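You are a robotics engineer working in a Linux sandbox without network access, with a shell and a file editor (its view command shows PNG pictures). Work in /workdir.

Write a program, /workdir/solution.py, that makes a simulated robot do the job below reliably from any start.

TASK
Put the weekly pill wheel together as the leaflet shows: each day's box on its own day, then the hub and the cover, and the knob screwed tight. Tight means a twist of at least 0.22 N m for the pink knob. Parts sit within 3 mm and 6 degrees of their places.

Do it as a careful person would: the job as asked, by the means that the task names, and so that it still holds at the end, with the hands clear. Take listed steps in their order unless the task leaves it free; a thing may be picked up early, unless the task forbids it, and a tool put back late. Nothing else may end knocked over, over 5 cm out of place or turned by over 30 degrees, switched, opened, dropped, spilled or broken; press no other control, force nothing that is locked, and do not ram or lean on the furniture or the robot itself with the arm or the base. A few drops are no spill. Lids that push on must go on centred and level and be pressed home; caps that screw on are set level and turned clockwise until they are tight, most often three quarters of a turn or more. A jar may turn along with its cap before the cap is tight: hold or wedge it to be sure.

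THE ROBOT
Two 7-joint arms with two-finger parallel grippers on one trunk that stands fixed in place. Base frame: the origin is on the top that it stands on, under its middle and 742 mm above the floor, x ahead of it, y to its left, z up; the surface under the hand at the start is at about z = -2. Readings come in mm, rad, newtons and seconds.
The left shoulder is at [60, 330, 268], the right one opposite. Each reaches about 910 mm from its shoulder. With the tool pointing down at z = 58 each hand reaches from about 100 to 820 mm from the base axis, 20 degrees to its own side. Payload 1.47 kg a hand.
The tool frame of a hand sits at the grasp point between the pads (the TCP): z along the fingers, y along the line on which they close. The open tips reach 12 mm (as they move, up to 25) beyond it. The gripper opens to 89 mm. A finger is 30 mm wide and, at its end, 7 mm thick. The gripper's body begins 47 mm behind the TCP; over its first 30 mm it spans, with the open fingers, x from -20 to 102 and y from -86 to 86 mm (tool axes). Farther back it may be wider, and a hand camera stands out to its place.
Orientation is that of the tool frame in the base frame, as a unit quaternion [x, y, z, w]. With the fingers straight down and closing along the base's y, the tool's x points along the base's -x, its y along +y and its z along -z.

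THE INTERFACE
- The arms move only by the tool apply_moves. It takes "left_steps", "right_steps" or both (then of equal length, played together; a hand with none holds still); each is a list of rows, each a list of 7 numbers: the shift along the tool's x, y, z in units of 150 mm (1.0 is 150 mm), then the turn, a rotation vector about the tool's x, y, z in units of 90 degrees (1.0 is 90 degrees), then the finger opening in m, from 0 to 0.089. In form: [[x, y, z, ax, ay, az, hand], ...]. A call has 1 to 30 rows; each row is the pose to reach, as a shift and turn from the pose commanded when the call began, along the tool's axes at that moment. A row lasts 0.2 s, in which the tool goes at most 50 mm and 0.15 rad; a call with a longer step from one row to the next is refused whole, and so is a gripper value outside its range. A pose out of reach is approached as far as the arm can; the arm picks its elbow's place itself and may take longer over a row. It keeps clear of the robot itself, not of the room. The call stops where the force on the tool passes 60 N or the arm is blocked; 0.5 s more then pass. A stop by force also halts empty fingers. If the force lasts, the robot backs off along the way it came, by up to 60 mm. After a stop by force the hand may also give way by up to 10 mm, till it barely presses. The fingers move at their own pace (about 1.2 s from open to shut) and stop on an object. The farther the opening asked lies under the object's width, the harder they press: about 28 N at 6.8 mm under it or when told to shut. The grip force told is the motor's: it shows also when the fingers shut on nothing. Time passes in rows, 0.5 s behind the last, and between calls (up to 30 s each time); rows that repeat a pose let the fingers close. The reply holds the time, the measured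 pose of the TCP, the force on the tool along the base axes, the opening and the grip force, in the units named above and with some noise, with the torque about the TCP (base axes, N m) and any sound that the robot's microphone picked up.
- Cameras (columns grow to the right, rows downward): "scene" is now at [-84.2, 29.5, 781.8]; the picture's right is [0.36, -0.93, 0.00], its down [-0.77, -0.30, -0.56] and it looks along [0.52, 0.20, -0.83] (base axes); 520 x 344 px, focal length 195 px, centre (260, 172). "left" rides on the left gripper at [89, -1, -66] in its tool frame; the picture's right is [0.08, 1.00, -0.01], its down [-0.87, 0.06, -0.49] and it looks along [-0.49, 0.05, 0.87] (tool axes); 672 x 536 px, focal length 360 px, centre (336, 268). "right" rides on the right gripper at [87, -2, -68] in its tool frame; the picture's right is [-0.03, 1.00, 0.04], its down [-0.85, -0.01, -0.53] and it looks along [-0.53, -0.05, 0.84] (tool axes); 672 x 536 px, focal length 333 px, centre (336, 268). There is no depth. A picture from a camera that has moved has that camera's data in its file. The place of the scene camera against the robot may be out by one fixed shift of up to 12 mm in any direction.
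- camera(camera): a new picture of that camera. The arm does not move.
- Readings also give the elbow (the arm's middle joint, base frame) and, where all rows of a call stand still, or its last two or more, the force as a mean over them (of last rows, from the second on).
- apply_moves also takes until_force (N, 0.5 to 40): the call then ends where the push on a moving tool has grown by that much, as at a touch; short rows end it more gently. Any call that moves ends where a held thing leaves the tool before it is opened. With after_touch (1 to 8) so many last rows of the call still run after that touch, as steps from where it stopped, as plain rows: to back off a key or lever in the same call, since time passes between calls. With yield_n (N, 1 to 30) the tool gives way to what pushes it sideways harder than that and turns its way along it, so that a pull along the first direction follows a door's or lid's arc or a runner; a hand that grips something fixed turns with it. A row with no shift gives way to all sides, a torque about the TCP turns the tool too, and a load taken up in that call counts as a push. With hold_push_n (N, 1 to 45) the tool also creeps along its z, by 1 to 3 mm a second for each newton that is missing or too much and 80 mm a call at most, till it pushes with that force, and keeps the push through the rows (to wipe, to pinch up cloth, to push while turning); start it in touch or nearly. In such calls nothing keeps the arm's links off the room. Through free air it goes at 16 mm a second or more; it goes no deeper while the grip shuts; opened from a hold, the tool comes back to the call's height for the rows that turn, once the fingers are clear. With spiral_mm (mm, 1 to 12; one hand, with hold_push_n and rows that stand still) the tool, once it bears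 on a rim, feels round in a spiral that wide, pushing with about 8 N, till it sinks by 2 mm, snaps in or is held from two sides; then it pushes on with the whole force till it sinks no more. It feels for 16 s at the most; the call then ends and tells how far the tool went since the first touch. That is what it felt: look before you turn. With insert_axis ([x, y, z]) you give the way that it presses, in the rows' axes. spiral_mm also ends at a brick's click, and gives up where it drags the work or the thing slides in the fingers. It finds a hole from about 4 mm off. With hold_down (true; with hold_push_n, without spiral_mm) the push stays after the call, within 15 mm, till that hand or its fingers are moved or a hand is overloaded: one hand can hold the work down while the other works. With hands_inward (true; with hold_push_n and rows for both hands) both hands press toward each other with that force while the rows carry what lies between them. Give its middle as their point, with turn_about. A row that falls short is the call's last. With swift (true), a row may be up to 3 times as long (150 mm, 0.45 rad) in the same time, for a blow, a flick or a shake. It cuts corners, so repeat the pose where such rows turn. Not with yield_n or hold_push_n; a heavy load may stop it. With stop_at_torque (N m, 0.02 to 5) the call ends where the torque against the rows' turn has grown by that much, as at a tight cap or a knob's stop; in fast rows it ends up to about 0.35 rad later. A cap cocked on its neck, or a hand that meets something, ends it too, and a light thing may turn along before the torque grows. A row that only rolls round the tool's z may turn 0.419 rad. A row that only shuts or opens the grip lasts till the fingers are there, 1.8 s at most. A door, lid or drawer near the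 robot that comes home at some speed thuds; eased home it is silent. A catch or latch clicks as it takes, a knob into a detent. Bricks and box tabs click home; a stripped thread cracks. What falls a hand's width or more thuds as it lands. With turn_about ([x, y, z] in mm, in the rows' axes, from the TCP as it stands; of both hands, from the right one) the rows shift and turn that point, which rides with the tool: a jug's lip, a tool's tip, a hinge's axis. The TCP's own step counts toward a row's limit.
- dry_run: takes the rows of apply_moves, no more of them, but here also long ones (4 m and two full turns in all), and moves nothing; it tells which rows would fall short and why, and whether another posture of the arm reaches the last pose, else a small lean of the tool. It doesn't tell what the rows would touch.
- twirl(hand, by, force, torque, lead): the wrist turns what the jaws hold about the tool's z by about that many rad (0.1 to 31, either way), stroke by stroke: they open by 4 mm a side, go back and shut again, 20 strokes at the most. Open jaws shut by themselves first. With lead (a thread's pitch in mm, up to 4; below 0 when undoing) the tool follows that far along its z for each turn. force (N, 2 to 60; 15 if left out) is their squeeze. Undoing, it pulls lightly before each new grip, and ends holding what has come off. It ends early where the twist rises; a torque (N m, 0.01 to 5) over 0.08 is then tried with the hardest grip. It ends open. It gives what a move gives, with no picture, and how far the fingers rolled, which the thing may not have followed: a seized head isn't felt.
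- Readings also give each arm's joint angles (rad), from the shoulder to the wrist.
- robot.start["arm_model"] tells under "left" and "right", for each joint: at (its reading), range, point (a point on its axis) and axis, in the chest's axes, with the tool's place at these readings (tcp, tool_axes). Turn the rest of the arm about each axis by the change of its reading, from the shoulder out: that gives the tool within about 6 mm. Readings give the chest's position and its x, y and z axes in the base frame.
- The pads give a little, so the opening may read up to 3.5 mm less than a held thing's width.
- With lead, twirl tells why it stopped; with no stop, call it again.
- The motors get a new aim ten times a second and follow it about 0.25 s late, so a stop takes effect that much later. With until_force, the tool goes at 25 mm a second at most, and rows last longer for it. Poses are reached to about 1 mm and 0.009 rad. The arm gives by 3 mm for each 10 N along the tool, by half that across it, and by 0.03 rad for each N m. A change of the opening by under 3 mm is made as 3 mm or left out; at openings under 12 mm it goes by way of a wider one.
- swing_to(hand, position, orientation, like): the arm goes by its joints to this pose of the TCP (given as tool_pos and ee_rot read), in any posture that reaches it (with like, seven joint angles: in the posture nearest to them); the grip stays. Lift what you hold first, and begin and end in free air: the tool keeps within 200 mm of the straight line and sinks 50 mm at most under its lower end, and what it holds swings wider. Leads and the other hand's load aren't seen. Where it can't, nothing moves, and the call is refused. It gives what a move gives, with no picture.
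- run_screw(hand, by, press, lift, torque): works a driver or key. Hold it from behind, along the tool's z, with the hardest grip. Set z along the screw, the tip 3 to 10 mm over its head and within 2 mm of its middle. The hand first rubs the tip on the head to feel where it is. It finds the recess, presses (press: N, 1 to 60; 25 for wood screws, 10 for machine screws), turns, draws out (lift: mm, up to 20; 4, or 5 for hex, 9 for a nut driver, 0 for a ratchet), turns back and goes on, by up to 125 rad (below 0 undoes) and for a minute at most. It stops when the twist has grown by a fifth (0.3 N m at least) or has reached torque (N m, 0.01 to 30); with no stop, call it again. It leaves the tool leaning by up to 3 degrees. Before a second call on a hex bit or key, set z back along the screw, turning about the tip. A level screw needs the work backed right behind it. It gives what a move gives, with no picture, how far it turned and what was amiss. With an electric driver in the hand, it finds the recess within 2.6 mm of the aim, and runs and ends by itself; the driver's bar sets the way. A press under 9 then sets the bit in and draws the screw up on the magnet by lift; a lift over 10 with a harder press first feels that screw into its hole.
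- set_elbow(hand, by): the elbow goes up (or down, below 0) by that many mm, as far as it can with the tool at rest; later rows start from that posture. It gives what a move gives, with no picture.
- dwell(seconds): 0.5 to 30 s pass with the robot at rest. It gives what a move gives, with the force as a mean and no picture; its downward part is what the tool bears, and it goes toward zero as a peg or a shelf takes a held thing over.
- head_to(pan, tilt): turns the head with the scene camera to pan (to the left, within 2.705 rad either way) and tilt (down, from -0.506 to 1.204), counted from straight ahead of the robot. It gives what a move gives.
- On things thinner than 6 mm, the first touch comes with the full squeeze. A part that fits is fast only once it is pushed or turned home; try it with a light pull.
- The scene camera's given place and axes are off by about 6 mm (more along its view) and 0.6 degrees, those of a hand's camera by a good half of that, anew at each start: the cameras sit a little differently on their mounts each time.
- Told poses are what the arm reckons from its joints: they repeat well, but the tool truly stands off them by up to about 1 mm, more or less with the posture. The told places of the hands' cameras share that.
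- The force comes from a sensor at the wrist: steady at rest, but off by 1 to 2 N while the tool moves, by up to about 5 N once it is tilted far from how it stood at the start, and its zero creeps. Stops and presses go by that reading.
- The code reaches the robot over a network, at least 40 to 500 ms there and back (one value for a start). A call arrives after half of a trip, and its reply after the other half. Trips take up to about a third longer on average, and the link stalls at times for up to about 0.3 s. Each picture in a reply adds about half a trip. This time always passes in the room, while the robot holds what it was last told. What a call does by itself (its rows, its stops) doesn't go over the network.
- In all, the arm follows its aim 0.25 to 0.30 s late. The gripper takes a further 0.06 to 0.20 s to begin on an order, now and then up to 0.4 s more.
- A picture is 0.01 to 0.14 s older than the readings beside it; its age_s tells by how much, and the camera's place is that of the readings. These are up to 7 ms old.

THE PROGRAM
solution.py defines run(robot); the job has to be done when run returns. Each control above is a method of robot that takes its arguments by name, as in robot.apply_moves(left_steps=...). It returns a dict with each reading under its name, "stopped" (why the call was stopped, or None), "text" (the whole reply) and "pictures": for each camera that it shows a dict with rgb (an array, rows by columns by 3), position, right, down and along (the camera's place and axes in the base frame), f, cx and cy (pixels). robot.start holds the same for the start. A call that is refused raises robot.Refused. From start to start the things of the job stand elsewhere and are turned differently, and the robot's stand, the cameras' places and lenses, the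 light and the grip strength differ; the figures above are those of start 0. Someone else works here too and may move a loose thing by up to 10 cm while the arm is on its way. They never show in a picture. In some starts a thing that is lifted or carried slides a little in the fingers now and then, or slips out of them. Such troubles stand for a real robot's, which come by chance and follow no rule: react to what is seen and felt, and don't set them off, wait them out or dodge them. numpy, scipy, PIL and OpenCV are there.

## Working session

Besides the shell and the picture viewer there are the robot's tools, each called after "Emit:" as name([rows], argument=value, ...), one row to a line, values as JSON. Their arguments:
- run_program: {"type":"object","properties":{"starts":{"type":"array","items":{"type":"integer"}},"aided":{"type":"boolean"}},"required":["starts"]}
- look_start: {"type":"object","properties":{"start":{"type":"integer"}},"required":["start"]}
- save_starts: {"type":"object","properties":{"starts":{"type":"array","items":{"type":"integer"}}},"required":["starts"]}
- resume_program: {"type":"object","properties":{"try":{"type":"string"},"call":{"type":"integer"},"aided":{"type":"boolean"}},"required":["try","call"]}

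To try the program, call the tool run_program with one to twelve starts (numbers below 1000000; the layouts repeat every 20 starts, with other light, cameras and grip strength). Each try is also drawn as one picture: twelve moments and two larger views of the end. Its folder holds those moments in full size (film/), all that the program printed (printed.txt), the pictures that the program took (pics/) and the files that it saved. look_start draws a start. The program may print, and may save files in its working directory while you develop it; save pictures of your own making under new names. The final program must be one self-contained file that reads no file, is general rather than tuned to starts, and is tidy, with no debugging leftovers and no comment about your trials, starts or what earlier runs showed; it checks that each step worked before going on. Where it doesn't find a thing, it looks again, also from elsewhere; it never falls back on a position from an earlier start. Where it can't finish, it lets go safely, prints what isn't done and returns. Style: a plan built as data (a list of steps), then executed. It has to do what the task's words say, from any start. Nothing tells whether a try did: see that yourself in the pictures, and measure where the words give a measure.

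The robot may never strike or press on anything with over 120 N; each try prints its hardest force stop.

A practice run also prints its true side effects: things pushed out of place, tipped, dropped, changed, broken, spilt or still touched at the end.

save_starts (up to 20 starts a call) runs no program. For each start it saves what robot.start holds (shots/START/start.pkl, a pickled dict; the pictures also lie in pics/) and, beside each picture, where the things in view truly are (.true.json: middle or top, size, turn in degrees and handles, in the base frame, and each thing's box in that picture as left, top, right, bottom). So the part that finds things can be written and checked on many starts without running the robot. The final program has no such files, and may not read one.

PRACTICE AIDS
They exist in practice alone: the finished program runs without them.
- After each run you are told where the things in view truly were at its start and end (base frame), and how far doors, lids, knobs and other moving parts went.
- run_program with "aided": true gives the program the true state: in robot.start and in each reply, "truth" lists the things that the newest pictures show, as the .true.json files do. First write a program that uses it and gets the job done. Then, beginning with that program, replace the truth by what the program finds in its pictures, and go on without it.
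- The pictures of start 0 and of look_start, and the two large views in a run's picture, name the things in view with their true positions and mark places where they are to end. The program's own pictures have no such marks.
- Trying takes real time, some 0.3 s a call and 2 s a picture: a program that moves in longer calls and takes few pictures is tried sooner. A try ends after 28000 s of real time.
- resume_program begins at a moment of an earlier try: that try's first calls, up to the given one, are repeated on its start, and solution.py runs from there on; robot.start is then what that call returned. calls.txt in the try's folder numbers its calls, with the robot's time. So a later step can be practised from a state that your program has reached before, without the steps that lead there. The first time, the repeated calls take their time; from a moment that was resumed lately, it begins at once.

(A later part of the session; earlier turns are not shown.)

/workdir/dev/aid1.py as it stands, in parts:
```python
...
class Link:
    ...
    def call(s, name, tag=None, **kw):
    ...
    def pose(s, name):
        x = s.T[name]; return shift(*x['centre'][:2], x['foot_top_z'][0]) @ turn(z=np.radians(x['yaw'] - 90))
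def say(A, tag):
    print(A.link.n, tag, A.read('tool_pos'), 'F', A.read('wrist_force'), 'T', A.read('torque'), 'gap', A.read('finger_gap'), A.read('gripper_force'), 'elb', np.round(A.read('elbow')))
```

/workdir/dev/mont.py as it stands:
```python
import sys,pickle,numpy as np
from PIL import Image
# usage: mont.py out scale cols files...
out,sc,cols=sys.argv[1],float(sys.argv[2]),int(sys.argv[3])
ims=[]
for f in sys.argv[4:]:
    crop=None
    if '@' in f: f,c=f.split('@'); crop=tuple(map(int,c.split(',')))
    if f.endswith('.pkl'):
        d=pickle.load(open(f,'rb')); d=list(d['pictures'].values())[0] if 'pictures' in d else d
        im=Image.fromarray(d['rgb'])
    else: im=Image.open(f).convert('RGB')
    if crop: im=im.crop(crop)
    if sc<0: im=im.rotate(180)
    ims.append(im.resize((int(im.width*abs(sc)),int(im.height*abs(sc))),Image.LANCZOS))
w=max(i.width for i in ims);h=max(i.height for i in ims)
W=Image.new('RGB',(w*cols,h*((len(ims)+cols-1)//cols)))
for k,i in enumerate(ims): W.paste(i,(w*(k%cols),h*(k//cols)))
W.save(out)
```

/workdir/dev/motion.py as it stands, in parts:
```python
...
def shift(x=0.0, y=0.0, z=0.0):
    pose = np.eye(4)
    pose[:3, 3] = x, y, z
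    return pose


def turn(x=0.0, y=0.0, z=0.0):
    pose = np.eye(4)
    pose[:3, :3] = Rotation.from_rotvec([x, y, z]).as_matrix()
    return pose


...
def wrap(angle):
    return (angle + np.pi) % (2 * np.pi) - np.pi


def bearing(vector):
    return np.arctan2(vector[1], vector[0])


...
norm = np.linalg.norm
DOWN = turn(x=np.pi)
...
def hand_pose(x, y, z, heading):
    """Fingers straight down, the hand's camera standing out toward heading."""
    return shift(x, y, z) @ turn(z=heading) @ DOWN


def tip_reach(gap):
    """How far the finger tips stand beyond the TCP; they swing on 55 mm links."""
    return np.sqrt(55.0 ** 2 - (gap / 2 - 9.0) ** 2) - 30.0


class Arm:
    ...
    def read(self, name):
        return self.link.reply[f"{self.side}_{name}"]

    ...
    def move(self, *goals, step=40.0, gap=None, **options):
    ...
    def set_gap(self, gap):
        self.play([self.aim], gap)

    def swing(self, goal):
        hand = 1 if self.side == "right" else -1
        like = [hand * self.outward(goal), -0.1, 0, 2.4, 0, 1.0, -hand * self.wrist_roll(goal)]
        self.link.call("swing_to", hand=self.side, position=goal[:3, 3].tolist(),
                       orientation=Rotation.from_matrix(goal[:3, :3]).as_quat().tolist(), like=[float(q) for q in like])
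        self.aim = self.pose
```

View /workdir/runs/028_start16/film.png

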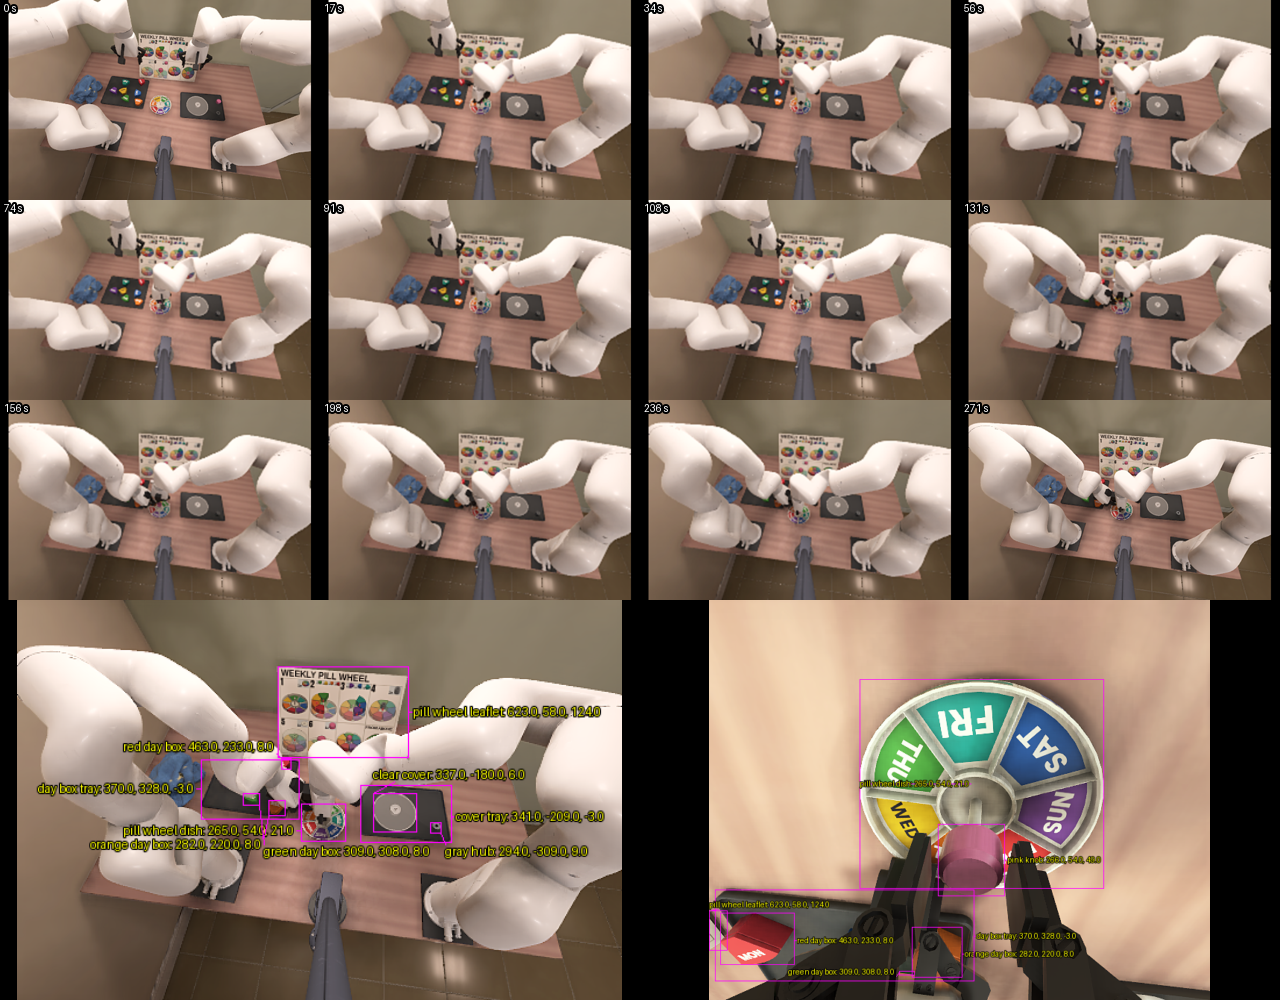

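```bash
cd /workdir; cat > dev/knob10.py <<'E'
def run(robot):
    K = Link(robot); L, R = Arm(K, 'left'), Arm(K, 'right')
    def st(tag):
        Y = [K.T[n]['yaw'] for n in ('pink knob', 'pill wheel dish')]
        print('F', R.read('wrist_force'), 'Tz', R.read('torque')[2], 'rel', (Y[1] - Y[0]) % 360, Y[1], L.read('wrist_force')[2])
    K.call('camera', camera='right')
    s = K.T['pill wheel dish']['size'][0] / 156
    d = K.pose('pill wheel dish'); al = min((bearing(d[:2, 0]) + k * 2 * np.pi / 7 + .15 for k in range(7)), key=lambda a: abs(wrap(a - 1.5)))
    def brace(r, up): return shift(*d[:3, 3]) @ turn(z=al) @ shift(r, 0, 5 * s + up) @ turn(y=np.radians(25)) @ shift(-15, 0, tip_reach(16)) @ DOWN
    def at():
        x, y, z = K.pose('pink knob')[:3, 3]; return hand_pose(x, y, z + 31, al + np.radians(220))
    R.move(at())
    L.set_gap(0); L.swing(brace(140, 130)); L.move(brace(70, 40), brace(58, 8)); L.move(brace(58, -4), step=2, until_force=3); say(L, 'touch'); print(brace(58, 0)[:3, 3]); L.move(shift(z=-8) @ L.aim); say(L, 'hold')
    for k in range(6):
        R.aim = R.pose; R.move(at()); R.set_gap(0)
        for j in range(4):
            K.call('apply_moves', right_steps=[[0, 0, 0, 0, 0, a / (np.pi / 2), 0] for a in (.1, .2, .28, .32, .34, .35)]); st('tight')
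            if norm(R.read('wrist_force')) > 14: return
        R.set_gap(38)
E
cat dev/motion.py dev/aid1.py dev/knob10.py > solution.py
```

```text
(no output)
```

Emit:
resume_program(try="028_start36", call=64, aided=true)

```text
start 36: the program ran to its end; ended at 134 s after 11 calls; force stops 0; side effects: pw dish is still touched; pw knob is still touched; picture: runs/029_start36/film.png
truly, at the start (base frame, mm): pill wheel dish middle [303.0, 67.0, 20.0], turned -134.0 degrees; red day box middle [464.0, 233.0, 8.0], turned -147.0 degrees; orange day box middle [291.0, 219.0, 8.0], turned 87.0 degrees; yellow day box middle [360.0, 342.0, 8.0], turned 122.0 degrees; green day box middle [309.0, 308.0, 8.0], turned -106.0 degrees; teal day box middle [434.0, 350.0, 8.0], turned 84.0 degrees; blue day box middle [360.0, 237.0, 8.0], turned -176.0 degrees; purple day box middle [357.0, 410.0, 8.0], turned -105.0 degrees; gray hub middle [294.0, -309.0, 9.0], turned 124.0 degrees; clear cover middle [337.0, -180.0, 6.0], turned 4.0 degrees; pink knob middle [389.0, -323.0, 5.0], turned 134.0 degrees; pill wheel leaflet middle [623.0, 59.0, 124.0], turned -87.0 degrees; cover tray middle [341.0, -209.0, -3.0], turned -86.0 degrees; day box tray middle [370.0, 328.0, -3.0], turned -89.0 degrees; blue pajama top middle [324.0, 601.0, 21.0], its own corners (two of the hem, then the upper outer ends) [[348.0, 612.0, 4.0], [325.0, 620.0, -7.0], [258.0, 685.0, -7.0], [357.0, 503.0, 7.0]], the middle of its top edge [274.0, 580.0, -7.0], 22% lying open
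truly, at the end (base frame, mm): pill wheel dish middle [296.0, 71.0, 20.0], turned -163.0 degrees; red day box middle [464.0, 233.0, 8.0], turned -147.0 degrees; orange day box middle [291.0, 219.0, 8.0], turned 87.0 degrees; yellow day box middle [360.0, 342.0, 8.0], turned 122.0 degrees; green day box middle [309.0, 308.0, 8.0], turned -106.0 degrees; teal day box middle [434.0, 350.0, 8.0], turned 84.0 degrees; blue day box middle [360.0, 237.0, 8.0], turned -176.0 degrees; purple day box middle [357.0, 410.0, 8.0], turned -105.0 degrees; gray hub middle [294.0, -309.0, 9.0], turned 124.0 degrees; clear cover middle [337.0, -180.0, 6.0], turned 4.0 degrees; pink knob middle [296.0, 71.0, 48.0], turned -25.0 degrees; day box tray middle [370.0, 328.0, -3.0], turned -89.0 degrees; cover tray middle [341.0, -209.0, -3.0], turned -86.0 degrees; pill wheel leaflet middle [623.0, 59.0, 124.0], turned -87.0 degrees
6 touch [314.9, 122.1, 24.7] F [-0.7, 0.6, 0.1] T [-0.08, -0.06, 0.05] gap 0.0 22.2 elb [106. 299. 561.]
[314.27265276 121.79868127  25.63616466]
7 hold [316.5, 121.2, 24.3] F [-5.2, 3.2, 22.0] T [-0.15, 0.03, 0.06] gap 0.0 21.9 elb [107. 298. 560.]
F [-6.0, 0.8, 0.1] Tz 0.58 rel 213.0 -153.0 21.2
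F [-15.8, 4.3, 0.4] Tz 1.04 rel 223.0 -162.0 20.0
```

Emit:
resume_program(try="028_start16", call=64, aided=true)

```text
start 16: the program ran to its end; ended at 135 s after 11 calls; force stops 0; side effects: pw dish is still touched; pw knob is still touched; picture: runs/030_start16/film.png
truly, at the start (base frame, mm): pill wheel dish middle [303.0, 67.0, 20.0], turned -134.0 degrees; red day box middle [464.0, 233.0, 8.0], turned -147.0 degrees; orange day box middle [292.0, 219.0, 8.0], turned 87.0 degrees; yellow day box middle [360.0, 342.0, 8.0], turned 122.0 degrees; green day box middle [309.0, 308.0, 8.0], turned -106.0 degrees; teal day box middle [435.0, 350.0, 8.0], turned 84.0 degrees; blue day box middle [360.0, 237.0, 8.0], turned -177.0 degrees; purple day box middle [357.0, 410.0, 8.0], turned -105.0 degrees; gray hub middle [294.0, -309.0, 9.0], turned 124.0 degrees; clear cover middle [337.0, -180.0, 6.0], turned 4.0 degrees; pink knob middle [389.0, -323.0, 5.0], turned 134.0 degrees; pill wheel leaflet middle [623.0, 58.0, 124.0], turned -87.0 degrees; cover tray middle [341.0, -209.0, -3.0], turned -86.0 degrees; day box tray middle [370.0, 328.0, -3.0], turned -89.0 degrees
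truly, at the end (base frame, mm): pill wheel dish middle [293.0, 68.0, 20.0], turned -151.0 degrees; red day box middle [464.0, 233.0, 8.0], turned -147.0 degrees; orange day box middle [292.0, 219.0, 8.0], turned 87.0 degrees; yellow day box middle [360.0, 342.0, 8.0], turned 122.0 degrees; green day box middle [309.0, 308.0, 8.0], turned -106.0 degrees; teal day box middle [435.0, 350.0, 8.0], turned 84.0 degrees; blue day box middle [360.0, 237.0, 8.0], turned -177.0 degrees; purple day box middle [357.0, 410.0, 8.0], turned -105.0 degrees; gray hub middle [294.0, -309.0, 9.0], turned 124.0 degrees; clear cover middle [337.0, -180.0, 6.0], turned 4.0 degrees; pink knob middle [293.0, 69.0, 48.0], turned -22.0 degrees; day box tray middle [370.0, 328.0, -3.0], turned -89.0 degrees; cover tray middle [341.0, -209.0, -3.0], turned -86.0 degrees; pill wheel leaflet middle [623.0, 58.0, 124.0], turned -87.0 degrees
6 touch [305.1, 122.1, 24.8] F [-0.2, 0.0, 0.6] T [-0.01, -0.08, 0.03] gap 0.0 22.3 elb [ 95. 303. 562.]
[304.71789978 121.89976164  25.63616466]
7 hold [305.1, 121.9, 24.3] F [-6.9, 3.0, 26.5] T [0.19, 0.11, 0.07] gap 0.0 22.2 elb [ 96. 303. 562.]
F [-6.0, -2.5, 1.3] Tz 0.47 rel 221.0 -143.0 26.6
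F [-16.6, -2.1, 3.3] Tz 0.99 rel 231.0 -151.0 29.4
```

```bash
cd /workdir; ls runs/029_start36/film runs/029_start36/pics; python3 dev/mont.py /tmp/a.png 1.2 1 runs/029_start36/film.png@0,600,1280,1000
```

```text
runs/029_start36/film:
00_0s.png
01_12s.png
02_23s.png
03_34s.png
04_46s.png
05_57s.png
06_74s.png
07_86s.png
08_97s.png
09_108s.png
10_124s.png
11_134s.png

runs/029_start36/pics:
086_right.json
086_right.png
```

View /tmp/a.png

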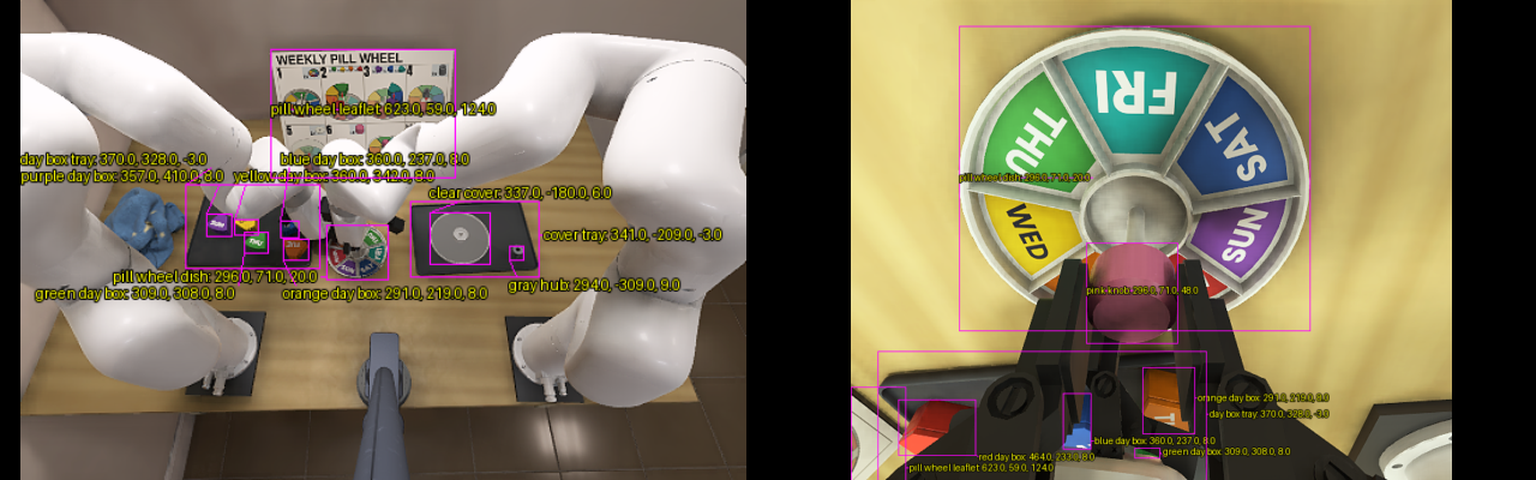

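```bash
cd /workdir; python3 - <<'E'
s=open('dev/knob10.py').read()
s=s.replace("'Tz', R.read('torque')[2]","'T', R.read('torque')").replace("L.read('wrist_force')[2])","L.read('wrist_force'), L.read('torque'))")
s=s.replace("np.radians(220)","np.radians(200)").replace("np.radians(25)","np.radians(28)").replace("range(6):\n        R.aim","range(11):\n        R.aim").replace("for j in range(4)","for j in range(2)")
open('dev/knob10.py','w').write(s)
E
cat dev/motion.py dev/aid1.py dev/knob10.py > solution.py
```

```text
(no output)
```

Emit:
resume_program(try="028_start16", call=64, aided=true)

```text
start 16: the program ran to its end; ended at 221 s after 62 calls; force stops 0; side effects: pw dish is still touched; picture: runs/031_start16/film.png
truly, at the start (base frame, mm): pill wheel dish middle [303.0, 67.0, 20.0], turned -134.0 degrees; red day box middle [464.0, 233.0, 8.0], turned -147.0 degrees; orange day box middle [292.0, 219.0, 8.0], turned 87.0 degrees; yellow day box middle [360.0, 342.0, 8.0], turned 122.0 degrees; green day box middle [309.0, 308.0, 8.0], turned -106.0 degrees; teal day box middle [435.0, 350.0, 8.0], turned 84.0 degrees; blue day box middle [360.0, 237.0, 8.0], turned -177.0 degrees; purple day box middle [357.0, 410.0, 8.0], turned -105.0 degrees; gray hub middle [294.0, -309.0, 9.0], turned 124.0 degrees; clear cover middle [337.0, -180.0, 6.0], turned 4.0 degrees; pink knob middle [389.0, -323.0, 5.0], turned 134.0 degrees; pill wheel leaflet middle [623.0, 58.0, 124.0], turned -87.0 degrees; cover tray middle [341.0, -209.0, -3.0], turned -86.0 degrees; day box tray middle [370.0, 328.0, -3.0], turned -89.0 degrees
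truly, at the end (base frame, mm): pill wheel dish middle [292.0, 68.0, 20.0], turned -157.0 degrees; red day box middle [464.0, 233.0, 8.0], turned -147.0 degrees; orange day box middle [292.0, 219.0, 8.0], turned 87.0 degrees; yellow day box middle [360.0, 342.0, 8.0], turned 122.0 degrees; green day box middle [309.0, 308.0, 8.0], turned -106.0 degrees; teal day box middle [435.0, 350.0, 8.0], turned 84.0 degrees; blue day box middle [360.0, 237.0, 8.0], turned -177.0 degrees; purple day box middle [357.0, 410.0, 8.0], turned -105.0 degrees; gray hub middle [294.0, -309.0, 9.0], turned 124.0 degrees; clear cover middle [337.0, -180.0, 6.0], turned 4.0 degrees; pink knob middle [292.0, 68.0, 47.0], turned -177.0 degrees; day box tray middle [370.0, 328.0, -3.0], turned -89.0 degrees; cover tray middle [341.0, -209.0, -3.0], turned -86.0 degrees; pill wheel leaflet middle [623.0, 58.0, 124.0], turned -87.0 degrees
6 touch [304.7, 124.2, 24.6] F [-0.4, -0.4, 0.7] T [0.04, -0.08, 0.04] gap 0.0 21.8 elb [ 98. 306. 562.]
[304.79312249 123.41921023  25.7551717 ]
7 hold [305.3, 123.8, 24.1] F [-7.9, 4.7, 26.8] T [0.16, 0.15, 0.03] gap 0.0 21.8 elb [ 99. 305. 562.]
F [1.6, 0.3, -0.1] T [-0.02, -0.09, -0.02] rel 226.0 -140.0 [-5.7, 3.8, 24.5] [0.1, 0.09, 0.0]
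F [0.2, -0.8, -0.1] T [0.02, -0.04, 0.0] rel 245.0 -141.0 [-5.2, 3.5, 24.0] [0.1, 0.07, 0.0]
F [0.6, -0.2, 0.2] T [0.03, -0.16, -0.01] rel 265.0 -141.0 [-3.7, 2.7, 22.6] [0.08, 0.04, 0.0]
F [0.0, -0.2, -0.3] T [-0.01, -0.07, 0.0] rel 284.0 -142.0 [-3.3, 2.4, 22.2] [0.06, 0.02, 0.0]
F [-0.2, -0.2, -0.1] T [0.01, -0.03, -0.01] rel 305.0 -142.0 [-2.4, 1.8, 21.2] [0.04, 0.0, 0.01]
F [0.1, -0.2, -0.2] T [0.0, 0.01, 0.0] rel 324.0 -142.0 [-2.1, 1.7, 21.1] [0.04, 0.0, 0.0]
F [1.5, 0.4, -0.1] T [0.01, -0.07, -0.02] rel 345.0 -142.0 [-1.5, 1.2, 20.3] [0.02, -0.02, -0.01]
F [0.4, -0.3, 0.1] T [0.04, -0.09, 0.02] rel 4.0 -143.0 [-1.4, 1.5, 20.5] [0.01, -0.03, -0.01]
F [-3.2, -0.7, 0.9] T [-0.01, 0.18, 0.22] rel 20.0 -146.0 [-0.7, 1.3, 19.8] [0.02, -0.08, 0.0]
F [-3.7, 0.0, 0.3] T [0.05, 0.05, 0.17] rel 20.0 -147.0 [0.2, 1.2, 19.3] [0.02, -0.07, 0.02]
F [-2.9, 0.6, 0.1] T [0.02, -0.01, 0.17] rel 20.0 -149.0 [0.6, 1.2, 19.2] [0.04, -0.09, 0.01]
F [-6.2, -1.2, 2.7] T [0.03, 0.12, 0.16] rel 21.0 -151.0 [1.5, 1.4, 18.7] [0.05, -0.13, 0.07]
F [-4.1, -2.5, 1.6] T [0.0, 0.08, 0.08] rel 20.0 -152.0 [1.9, 1.7, 18.6] [0.03, -0.14, 0.07]
F [-5.0, 0.6, 0.2] T [0.07, 0.08, 0.22] rel 20.0 -154.0 [2.5, 2.0, 18.6] [0.06, -0.15, 0.07]
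F [-4.2, -2.5, 1.6] T [0.03, -0.01, 0.06] rel 21.0 -152.0 [2.4, 1.4, 18.0] [0.05, -0.12, 0.05]
F [-6.0, 0.4, 0.9] T [0.06, 0.18, 0.26] rel 21.0 -155.0 [3.0, 1.8, 18.5] [0.09, -0.14, 0.05]
F [-3.9, -1.7, 0.5] T [-0.01, 0.1, 0.1] rel 21.0 -154.0 [3.0, 1.4, 18.3] [0.07, -0.11, 0.04]
F [-4.8, 0.7, 0.4] T [0.06, 0.1, 0.25] rel 20.0 -156.0 [3.4, 1.6, 18.2] [0.07, -0.12, 0.01]
F [-3.8, -1.6, 1.2] T [0.03, 0.11, 0.12] rel 20.0 -156.0 [3.1, 1.7, 18.1] [0.08, -0.13, 0.04]
F [-5.7, 0.5, 1.2] T [0.05, 0.15, 0.27] rel 20.0 -157.0 [3.5, 1.8, 18.1] [0.07, -0.14, 0.04]
F [-4.3, -1.4, 0.0] T [0.02, 0.1, 0.11] rel 20.0 -156.0 [2.9, 1.4, 18.0] [0.05, -0.12, 0.05]
F [-6.5, 0.7, 1.1] T [0.05, 0.14, 0.26] rel 20.0 -158.0 [3.5, 1.6, 18.3] [0.08, -0.12, 0.04]
```

```bash
cd /workdir; cat > dev/knob11.py <<'E'
def run(robot):
    K = Link(robot); L, R = Arm(K, 'left'), Arm(K, 'right')
    def st(tag):
        Y = [K.T[n]['yaw'] for n in ('pink knob', 'pill wheel dish', 'clear cover')]
        print(tag, 'F', R.read('wrist_force'), 'T', R.read('torque'), 'L', L.read('wrist_force'), 'rel', (Y[1] - Y[0]) % 360, Y[1:], K.T['pill wheel dish']['centre'][:2])
    s = .93; d = K.pose('pill wheel dish'); al = np.radians(90)
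    R.set_gap(44); R.move(shift(z=40) @ R.aim)
    def grip(back): return shift(*K.pose('pink knob')[:2, 3], d[2, 3] + 49 * s + 8) @ turn(z=al + np.pi + .12) @ turn(y=np.radians(25)) @ shift(0, 0, tip_reach(30) + back) @ DOWN
    R.move(grip(50))
    gap = 89
    def brace(back, up):
        return shift(*d[:3, 3]) @ turn(z=al) @ shift(6, 0, 36.5 * s + up) @ turn(y=np.radians(38)) @ shift(-15, 0, tip_reach(gap) + back) @ DOWN
    L.set_gap(gap); L.swing(brace(170, 10))
    L.move(brace(0, 8), step=20); say(L, 'near'); f0 = np.array(L.read('wrist_force')); L.move(brace(0, -4), step=2, until_force=3); say(L, 'touch'); print(brace(0, 0)[:3, 3])
    for i in range(6):
        f = L.read('wrist_force') - f0
        step = np.r_[f[:2] * .4, max(-4, (f[2] - 35) * .3)]
        K.call('apply_moves', left_steps=[[*(L.pose[:3, :3].T @ step / 150), 0, 0, 0, .089]] * 2); st('push')
    say(L, 'held')
    K.call('camera', camera='right'); K.call('camera', camera='left')
    R.aim = R.pose; R.move(grip(0), step=5, until_force=4); say(R, 'in'); print(grip(0)[:3, 3]); R.set_gap(0); st('grip'); print(K.n)
    K.call('camera', camera='right'); K.call('camera', camera='scene')
    for j in range(9):
        K.call('apply_moves', right_steps=[[0, 0, 0, *(R.pose[:3, :3].T @ [0, 0, -a / (np.pi / 2)]), 0] for a in (.03, .05, .05)]); st('tight')
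E
sed -i "s/for a in (.03, .05, .05)\])/for a in (.03, .05, .05)], turn_about=[0, 0, 24.7])/" dev/knob11.py
cat dev/motion.py dev/aid1.py dev/knob11.py > solution.py
```

```text
(no output)
```

Emit:
resume_program(try="020_start36", call=241, aided=true)

```text
start 36: the program ran to its end; ended at 447 s after 29 calls; force stops 0; side effects: pw cover is still touched; pw knob is still touched; picture: runs/032_start36/film.png
truly, at the start (base frame, mm): pill wheel dish middle [303.0, 67.0, 20.0], turned -134.0 degrees; red day box middle [464.0, 233.0, 8.0], turned -147.0 degrees; orange day box middle [291.0, 219.0, 8.0], turned 87.0 degrees; yellow day box middle [360.0, 342.0, 8.0], turned 122.0 degrees; green day box middle [309.0, 308.0, 8.0], turned -106.0 degrees; teal day box middle [434.0, 350.0, 8.0], turned 84.0 degrees; blue day box middle [360.0, 237.0, 8.0], turned -176.0 degrees; purple day box middle [357.0, 410.0, 8.0], turned -105.0 degrees; gray hub middle [294.0, -309.0, 9.0], turned 124.0 degrees; clear cover middle [337.0, -180.0, 6.0], turned 4.0 degrees; pink knob middle [389.0, -323.0, 5.0], turned 134.0 degrees; pill wheel leaflet middle [623.0, 59.0, 124.0], turned -87.0 degrees; cover tray middle [341.0, -209.0, -3.0], turned -86.0 degrees; day box tray middle [370.0, 328.0, -3.0], turned -89.0 degrees; blue pajama top middle [324.0, 601.0, 21.0], its own corners (two of the hem, then the upper outer ends) [[348.0, 612.0, 4.0], [325.0, 620.0, -7.0], [258.0, 685.0, -7.0], [357.0, 503.0, 7.0]], the middle of its top edge [274.0, 580.0, -7.0], 22% lying open
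truly, at the end (base frame, mm): pill wheel dish middle [306.0, 68.0, 20.0], turned 69.0 degrees; red day box middle [352.0, 51.0, 9.0], turned 69.0 degrees; orange day box middle [322.0, 22.0, 9.0], turned 18.0 degrees; yellow day box middle [280.0, 28.0, 9.0], turned -34.0 degrees; green day box middle [260.0, 63.0, 9.0], turned -85.0 degrees; teal day box middle [273.0, 102.0, 9.0], turned -137.0 degrees; blue day box middle [312.0, 115.0, 9.0], turned 173.0 degrees; purple day box middle [347.0, 93.0, 9.0], turned 121.0 degrees; gray hub middle [306.0, 67.0, 9.0], turned 13.0 degrees; clear cover middle [306.0, 68.0, 27.0], turned -118.0 degrees; pink knob middle [306.0, 68.0, 47.0], turned 28.0 degrees; day box tray middle [370.0, 328.0, -3.0], turned -89.0 degrees; cover tray middle [341.0, -206.0, -3.0], turned -86.0 degrees; pill wheel leaflet middle [623.0, 59.0, 124.0], turned -87.0 degrees
7 near [306.5, 71.1, 53.0] F [0.4, 0.5, -0.4] T [-0.08, 0.06, -0.01] gap 88.8 0.1 elb [ 94. 313. 563.]
8 touch [306.2, 71.3, 44.0] F [0.4, 0.5, 0.2] T [-0.06, 0.05, 0.0] gap 88.8 0.3 elb [100. 302. 562.]
[305.          70.57327279  44.64308624]
push F [-0.3, 0.0, -0.3] T [0.02, -0.03, -0.01] L [-1.8, 2.0, 10.1] rel 15.0 [69.0, -119.0] [306.0, 68.0]
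push F [-0.5, -0.1, -0.2] T [0.04, -0.07, -0.03] L [-1.4, 3.4, 18.2] rel 15.0 [69.0, -119.0] [306.0, 68.0]
push F [-0.3, 0.1, -0.3] T [0.01, -0.03, -0.01] L [-4.4, 2.9, 29.1] rel 15.0 [69.0, -118.0] [306.0, 68.0]
push F [-0.3, 0.2, -0.3] T [0.01, -0.02, -0.01] L [-2.7, 4.0, 33.7] rel 15.0 [69.0, -118.0] [306.0, 68.0]
push F [-0.3, 0.1, -0.3] T [0.0, -0.03, -0.01] L [-0.8, 0.5, 31.4] rel 15.0 [69.0, -118.0] [306.0, 68.0]
push F [-0.4, 0.0, -0.2] T [0.02, -0.05, -0.01] L [0.6, 0.6, 33.0] rel 15.0 [69.0, -118.0] [306.0, 68.0]
14 held [306.3, 70.5, 43.2] F [0.6, 0.6, 33.0] T [0.09, 0.35, -0.05] gap 89.2 0.5 elb [101. 300. 561.]
17 in [307.8, 57.5, 68.2] F [-0.3, 0.6, 0.3] T [-0.1, -0.05, 0.01] gap 44.0 0.0 elb [ 128. -263.  550.]
[307.248207    57.64825128  67.93019709]
grip F [-1.8, 0.2, 0.3] T [-0.07, -0.01, 0.01] L [0.5, 0.7, 33.0] rel 15.0 [69.0, -118.0] [306.0, 68.0]
18
tight F [-1.2, 0.4, -0.1] T [-0.06, -0.03, 0.05] L [0.4, 0.5, 33.0] rel 17.0 [69.0, -118.0] [306.0, 68.0]
tight F [-0.9, 0.3, -0.5] T [0.01, -0.01, 0.05] L [0.5, 0.6, 32.9] rel 20.0 [69.0, -118.0] [306.0, 68.0]
tight F [-0.9, -0.2, -0.4] T [0.01, -0.04, 0.03] L [0.6, 0.7, 33.0] rel 23.0 [69.0, -118.0] [306.0, 68.0]
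tight F [-1.0, 0.4, -0.2] T [-0.04, -0.04, 0.05] L [0.5, 0.7, 33.1] rel 26.0 [69.0, -118.0] [306.0, 68.0]
tight F [-0.6, 1.2, 0.1] T [0.04, -0.07, 0.02] L [0.3, 0.7, 33.5] rel 29.0 [69.0, -118.0] [306.0, 68.0]
tight F [-1.6, 0.0, 1.2] T [-0.06, -0.02, 0.02] L [0.6, 0.8, 33.0] rel 32.0 [69.0, -118.0] [306.0, 68.0]
tight F [-1.7, -1.9, 2.4] T [-0.14, 0.06, 0.04] L [1.1, 0.0, 31.8] rel 35.0 [69.0, -118.0] [306.0, 68.0]
tight F [-2.4, -2.1, 2.6] T [-0.22, -0.03, 0.04] L [1.3, -0.2, 31.3] rel 38.0 [69.0, -118.0] [306.0, 68.0]
tight F [-0.4, -0.5, 0.0] T [-0.16, 0.04, 0.06] L [1.0, 0.0, 32.2] rel 40.0 [69.0, -118.0] [306.0, 68.0]
```

```bash
cd /workdir; head -n 8 runs/032_start36/printed.txt | cut -c1-200; python3 dev/mont.py /tmp/a.png 1 2 runs/032_start36/pics/*.png
```

```text
7 near [306.5, 71.1, 53.0] F [0.4, 0.5, -0.4] T [-0.08, 0.06, -0.01] gap 88.8 0.1 elb [ 94. 313. 563.]
8 touch [306.2, 71.3, 44.0] F [0.4, 0.5, 0.2] T [-0.06, 0.05, 0.0] gap 88.8 0.3 elb [100. 302. 562.]
[305.          70.57327279  44.64308624]
push F [-0.3, 0.0, -0.3] T [0.02, -0.03, -0.01] L [-1.8, 2.0, 10.1] rel 15.0 [69.0, -119.0] [306.0, 68.0]
push F [-0.5, -0.1, -0.2] T [0.04, -0.07, -0.03] L [-1.4, 3.4, 18.2] rel 15.0 [69.0, -119.0] [306.0, 68.0]
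push F [-0.3, 0.1, -0.3] T [0.01, -0.03, -0.01] L [-4.4, 2.9, 29.1] rel 15.0 [69.0, -118.0] [306.0, 68.0]
push F [-0.3, 0.2, -0.3] T [0.01, -0.02, -0.01] L [-2.7, 4.0, 33.7] rel 15.0 [69.0, -118.0] [306.0, 68.0]
push F [-0.3, 0.1, -0.3] T [0.0, -0.03, -0.01] L [-0.8, 0.5, 31.4] rel 15.0 [69.0, -118.0] [306.0, 68.0]
```

View /tmp/a.png

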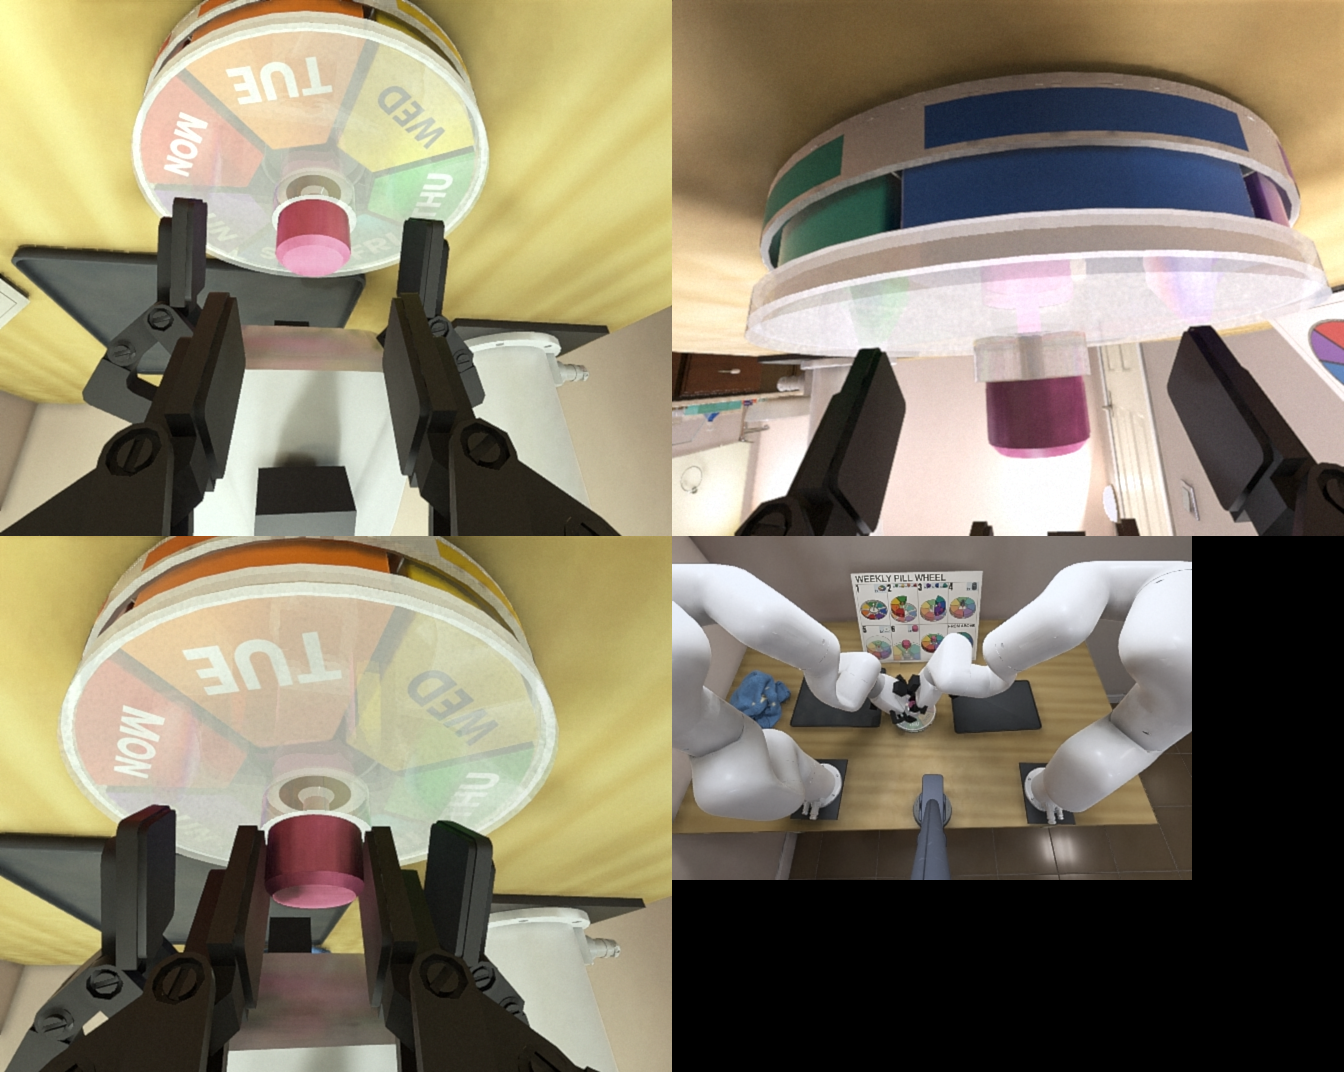

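```bash
cd /workdir; python3 - <<'E'
s=open('dev/knob11.py').read()
s=s.replace("    K.call('camera', camera='right'); K.call('camera', camera='left')\n","").replace("    K.call('camera', camera='right'); K.call('camera', camera='scene')\n","")
s=s.replace("; st('push')","").replace("+ .12)","+ .2)")
i=s.index("    for j in range(9):")
s=s[:i]+'''    def tw(a, n=3, gap=0): K.call('apply_moves', right_steps=[[0, 0, 0, *(R.pose[:3, :3].T @ [0, 0, -b / (np.pi / 2)]), gap] for b in np.linspace(0, a, n + 1)[1:]], turn_about=[0, 0, 24.7])
    for j in range(14):
        tw(.2); st('t'); tw(.2); st('t')
        if R.read('torque')[2] > .42: break
        R.aim = R.pose; R.set_gap(38); R.move(grip(0)); R.set_gap(0)
    print(K.n)
    for j in range(4): tw(-.1); st('undo')
'''
s=s.replace("print(tag, 'F', R.read('wrist_force'), 'T', R.read('torque'), 'L', L.read('wrist_force'),","print(tag, R.read('wrist_force'), R.read('torque')[2], 'L', L.read('wrist_force')[2],")
open('dev/knob12.py','w').write(s)
E
cat dev/motion.py dev/aid1.py dev/knob12.py > solution.py
```

```text
(no output)
```

Emit:
resume_program(try="020_start36", call=240, aided=true)

```text
start 36: the program ran to its end; ended at 491 s after 57 calls; force stops 0; side effects: pw cover is still touched; pw knob is still touched; picture: runs/033_start36/film.png
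truly, at the start (base frame, mm): pill wheel dish middle [303.0, 67.0, 20.0], turned -134.0 degrees; red day box middle [464.0, 233.0, 8.0], turned -147.0 degrees; orange day box middle [291.0, 219.0, 8.0], turned 87.0 degrees; yellow day box middle [360.0, 342.0, 8.0], turned 122.0 degrees; green day box middle [309.0, 308.0, 8.0], turned -106.0 degrees; teal day box middle [434.0, 350.0, 8.0], turned 84.0 degrees; blue day box middle [360.0, 237.0, 8.0], turned -176.0 degrees; purple day box middle [357.0, 410.0, 8.0], turned -105.0 degrees; gray hub middle [294.0, -309.0, 9.0], turned 124.0 degrees; clear cover middle [337.0, -180.0, 6.0], turned 4.0 degrees; pink knob middle [389.0, -323.0, 5.0], turned 134.0 degrees; pill wheel leaflet middle [623.0, 59.0, 124.0], turned -87.0 degrees; cover tray middle [341.0, -209.0, -3.0], turned -86.0 degrees; day box tray middle [370.0, 328.0, -3.0], turned -89.0 degrees; blue pajama top middle [324.0, 601.0, 21.0], its own corners (two of the hem, then the upper outer ends) [[348.0, 612.0, 4.0], [325.0, 620.0, -7.0], [258.0, 685.0, -7.0], [357.0, 503.0, 7.0]], the middle of its top edge [274.0, 580.0, -7.0], 22% lying open
truly, at the end (base frame, mm): pill wheel dish middle [306.0, 69.0, 20.0], turned 69.0 degrees; red day box middle [351.0, 53.0, 9.0], turned 69.0 degrees; orange day box middle [321.0, 24.0, 9.0], turned 18.0 degrees; yellow day box middle [280.0, 30.0, 9.0], turned -34.0 degrees; green day box middle [259.0, 65.0, 9.0], turned -85.0 degrees; teal day box middle [273.0, 103.0, 9.0], turned -136.0 degrees; blue day box middle [312.0, 117.0, 9.0], turned 173.0 degrees; purple day box middle [347.0, 94.0, 9.0], turned 121.0 degrees; gray hub middle [306.0, 69.0, 9.0], turned 13.0 degrees; clear cover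 middle [305.0, 69.0, 26.0], turned -118.0 degrees; pink knob middle [306.0, 69.0, 46.0], turned -95.0 degrees; day box tray middle [370.0, 328.0, -3.0], turned -89.0 degrees; cover tray middle [341.0, -206.0, -3.0], turned -86.0 degrees; pill wheel leaflet middle [623.0, 59.0, 124.0], turned -87.0 degrees
7 near [304.9, 72.6, 52.1] F [0.4, 0.6, -0.5] T [-0.11, 0.07, -0.02] gap 88.8 0.1 elb [ 93. 314. 563.]
8 touch [305.1, 73.1, 43.9] F [0.6, 1.0, 0.4] T [-0.05, 0.06, -0.02] gap 88.8 0.3 elb [ 99. 304. 562.]
[305.          72.57327279  44.64308624]
14 held [305.3, 72.4, 43.4] F [-1.4, 0.9, 33.8] T [0.08, 0.34, 0.0] gap 89.2 0.8 elb [100. 302. 562.]
15 in [308.3, 60.6, 68.4] F [-0.3, 0.4, -0.3] T [-0.03, -0.04, -0.01] gap 43.5 0.1 elb [ 132. -262.  549.]
[308.0714717   59.78110929  67.93019709]
grip [-2.0, 0.0, 2.5] -0.01 L 33.8 rel 15.0 [69.0, -119.0] [306.0, 70.0]
16
t [-1.2, 3.1, 2.3] 0.08 L 33.7 rel 26.0 [69.0, -119.0] [306.0, 70.0]
t [-2.1, -0.7, 2.3] 0.02 L 32.3 rel 38.0 [69.0, -119.0] [306.0, 70.0]
t [-0.2, 0.5, -0.1] 0.04 L 33.9 rel 49.0 [69.0, -119.0] [306.0, 70.0]
t [2.1, 2.1, -0.1] 0.02 L 34.4 rel 60.0 [69.0, -119.0] [306.0, 70.0]
t [1.6, 0.9, 2.6] 0.05 L 33.4 rel 72.0 [69.0, -119.0] [306.0, 70.0]
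t [3.2, 2.7, -0.1] 0.06 L 33.6 rel 83.0 [69.0, -119.0] [306.0, 70.0]
t [2.0, 0.9, -0.3] 0.08 L 33.4 rel 94.0 [69.0, -119.0] [306.0, 70.0]
t [2.2, -0.2, 0.0] 0.16 L 32.8 rel 106.0 [69.0, -119.0] [306.0, 70.0]
t [2.7, 0.6, -0.2] 0.19 L 33.2 rel 117.0 [69.0, -119.0] [306.0, 70.0]
t [2.9, 1.2, -0.1] 0.22 L 34.2 rel 128.0 [69.0, -119.0] [306.0, 70.0]
t [3.1, 0.4, -0.6] 0.26 L 34.0 rel 139.0 [69.0, -119.0] [306.0, 70.0]
t [3.1, 0.3, -0.1] 0.27 L 34.1 rel 151.0 [69.0, -119.0] [306.0, 70.0]
t [3.4, -0.2, -0.4] 0.33 L 33.8 rel 161.0 [69.0, -119.0] [306.0, 70.0]
t [3.0, -0.5, -0.3] 0.4 L 34.2 rel 172.0 [69.0, -119.0] [306.0, 70.0]
t [4.4, 2.5, -0.5] 0.3 L 34.3 rel 176.0 [69.0, -119.0] [306.0, 69.0]
t [4.6, 1.3, -0.5] 0.49 L 34.1 rel 184.0 [68.0, -119.0] [306.0, 69.0]
53
undo [2.4, 2.9, -0.3] -0.5 L 34.2 rel 181.0 [69.0, -119.0] [306.0, 69.0]
undo [1.6, 2.8, -0.2] -0.45 L 34.3 rel 175.0 [69.0, -119.0] [306.0, 69.0]
undo [1.2, 2.8, -0.1] -0.37 L 34.2 rel 170.0 [69.0, -119.0] [306.0, 69.0]
undo [0.7, 3.0, -0.2] -0.36 L 34.0 rel 164.0 [69.0, -118.0] [306.0, 69.0]
```

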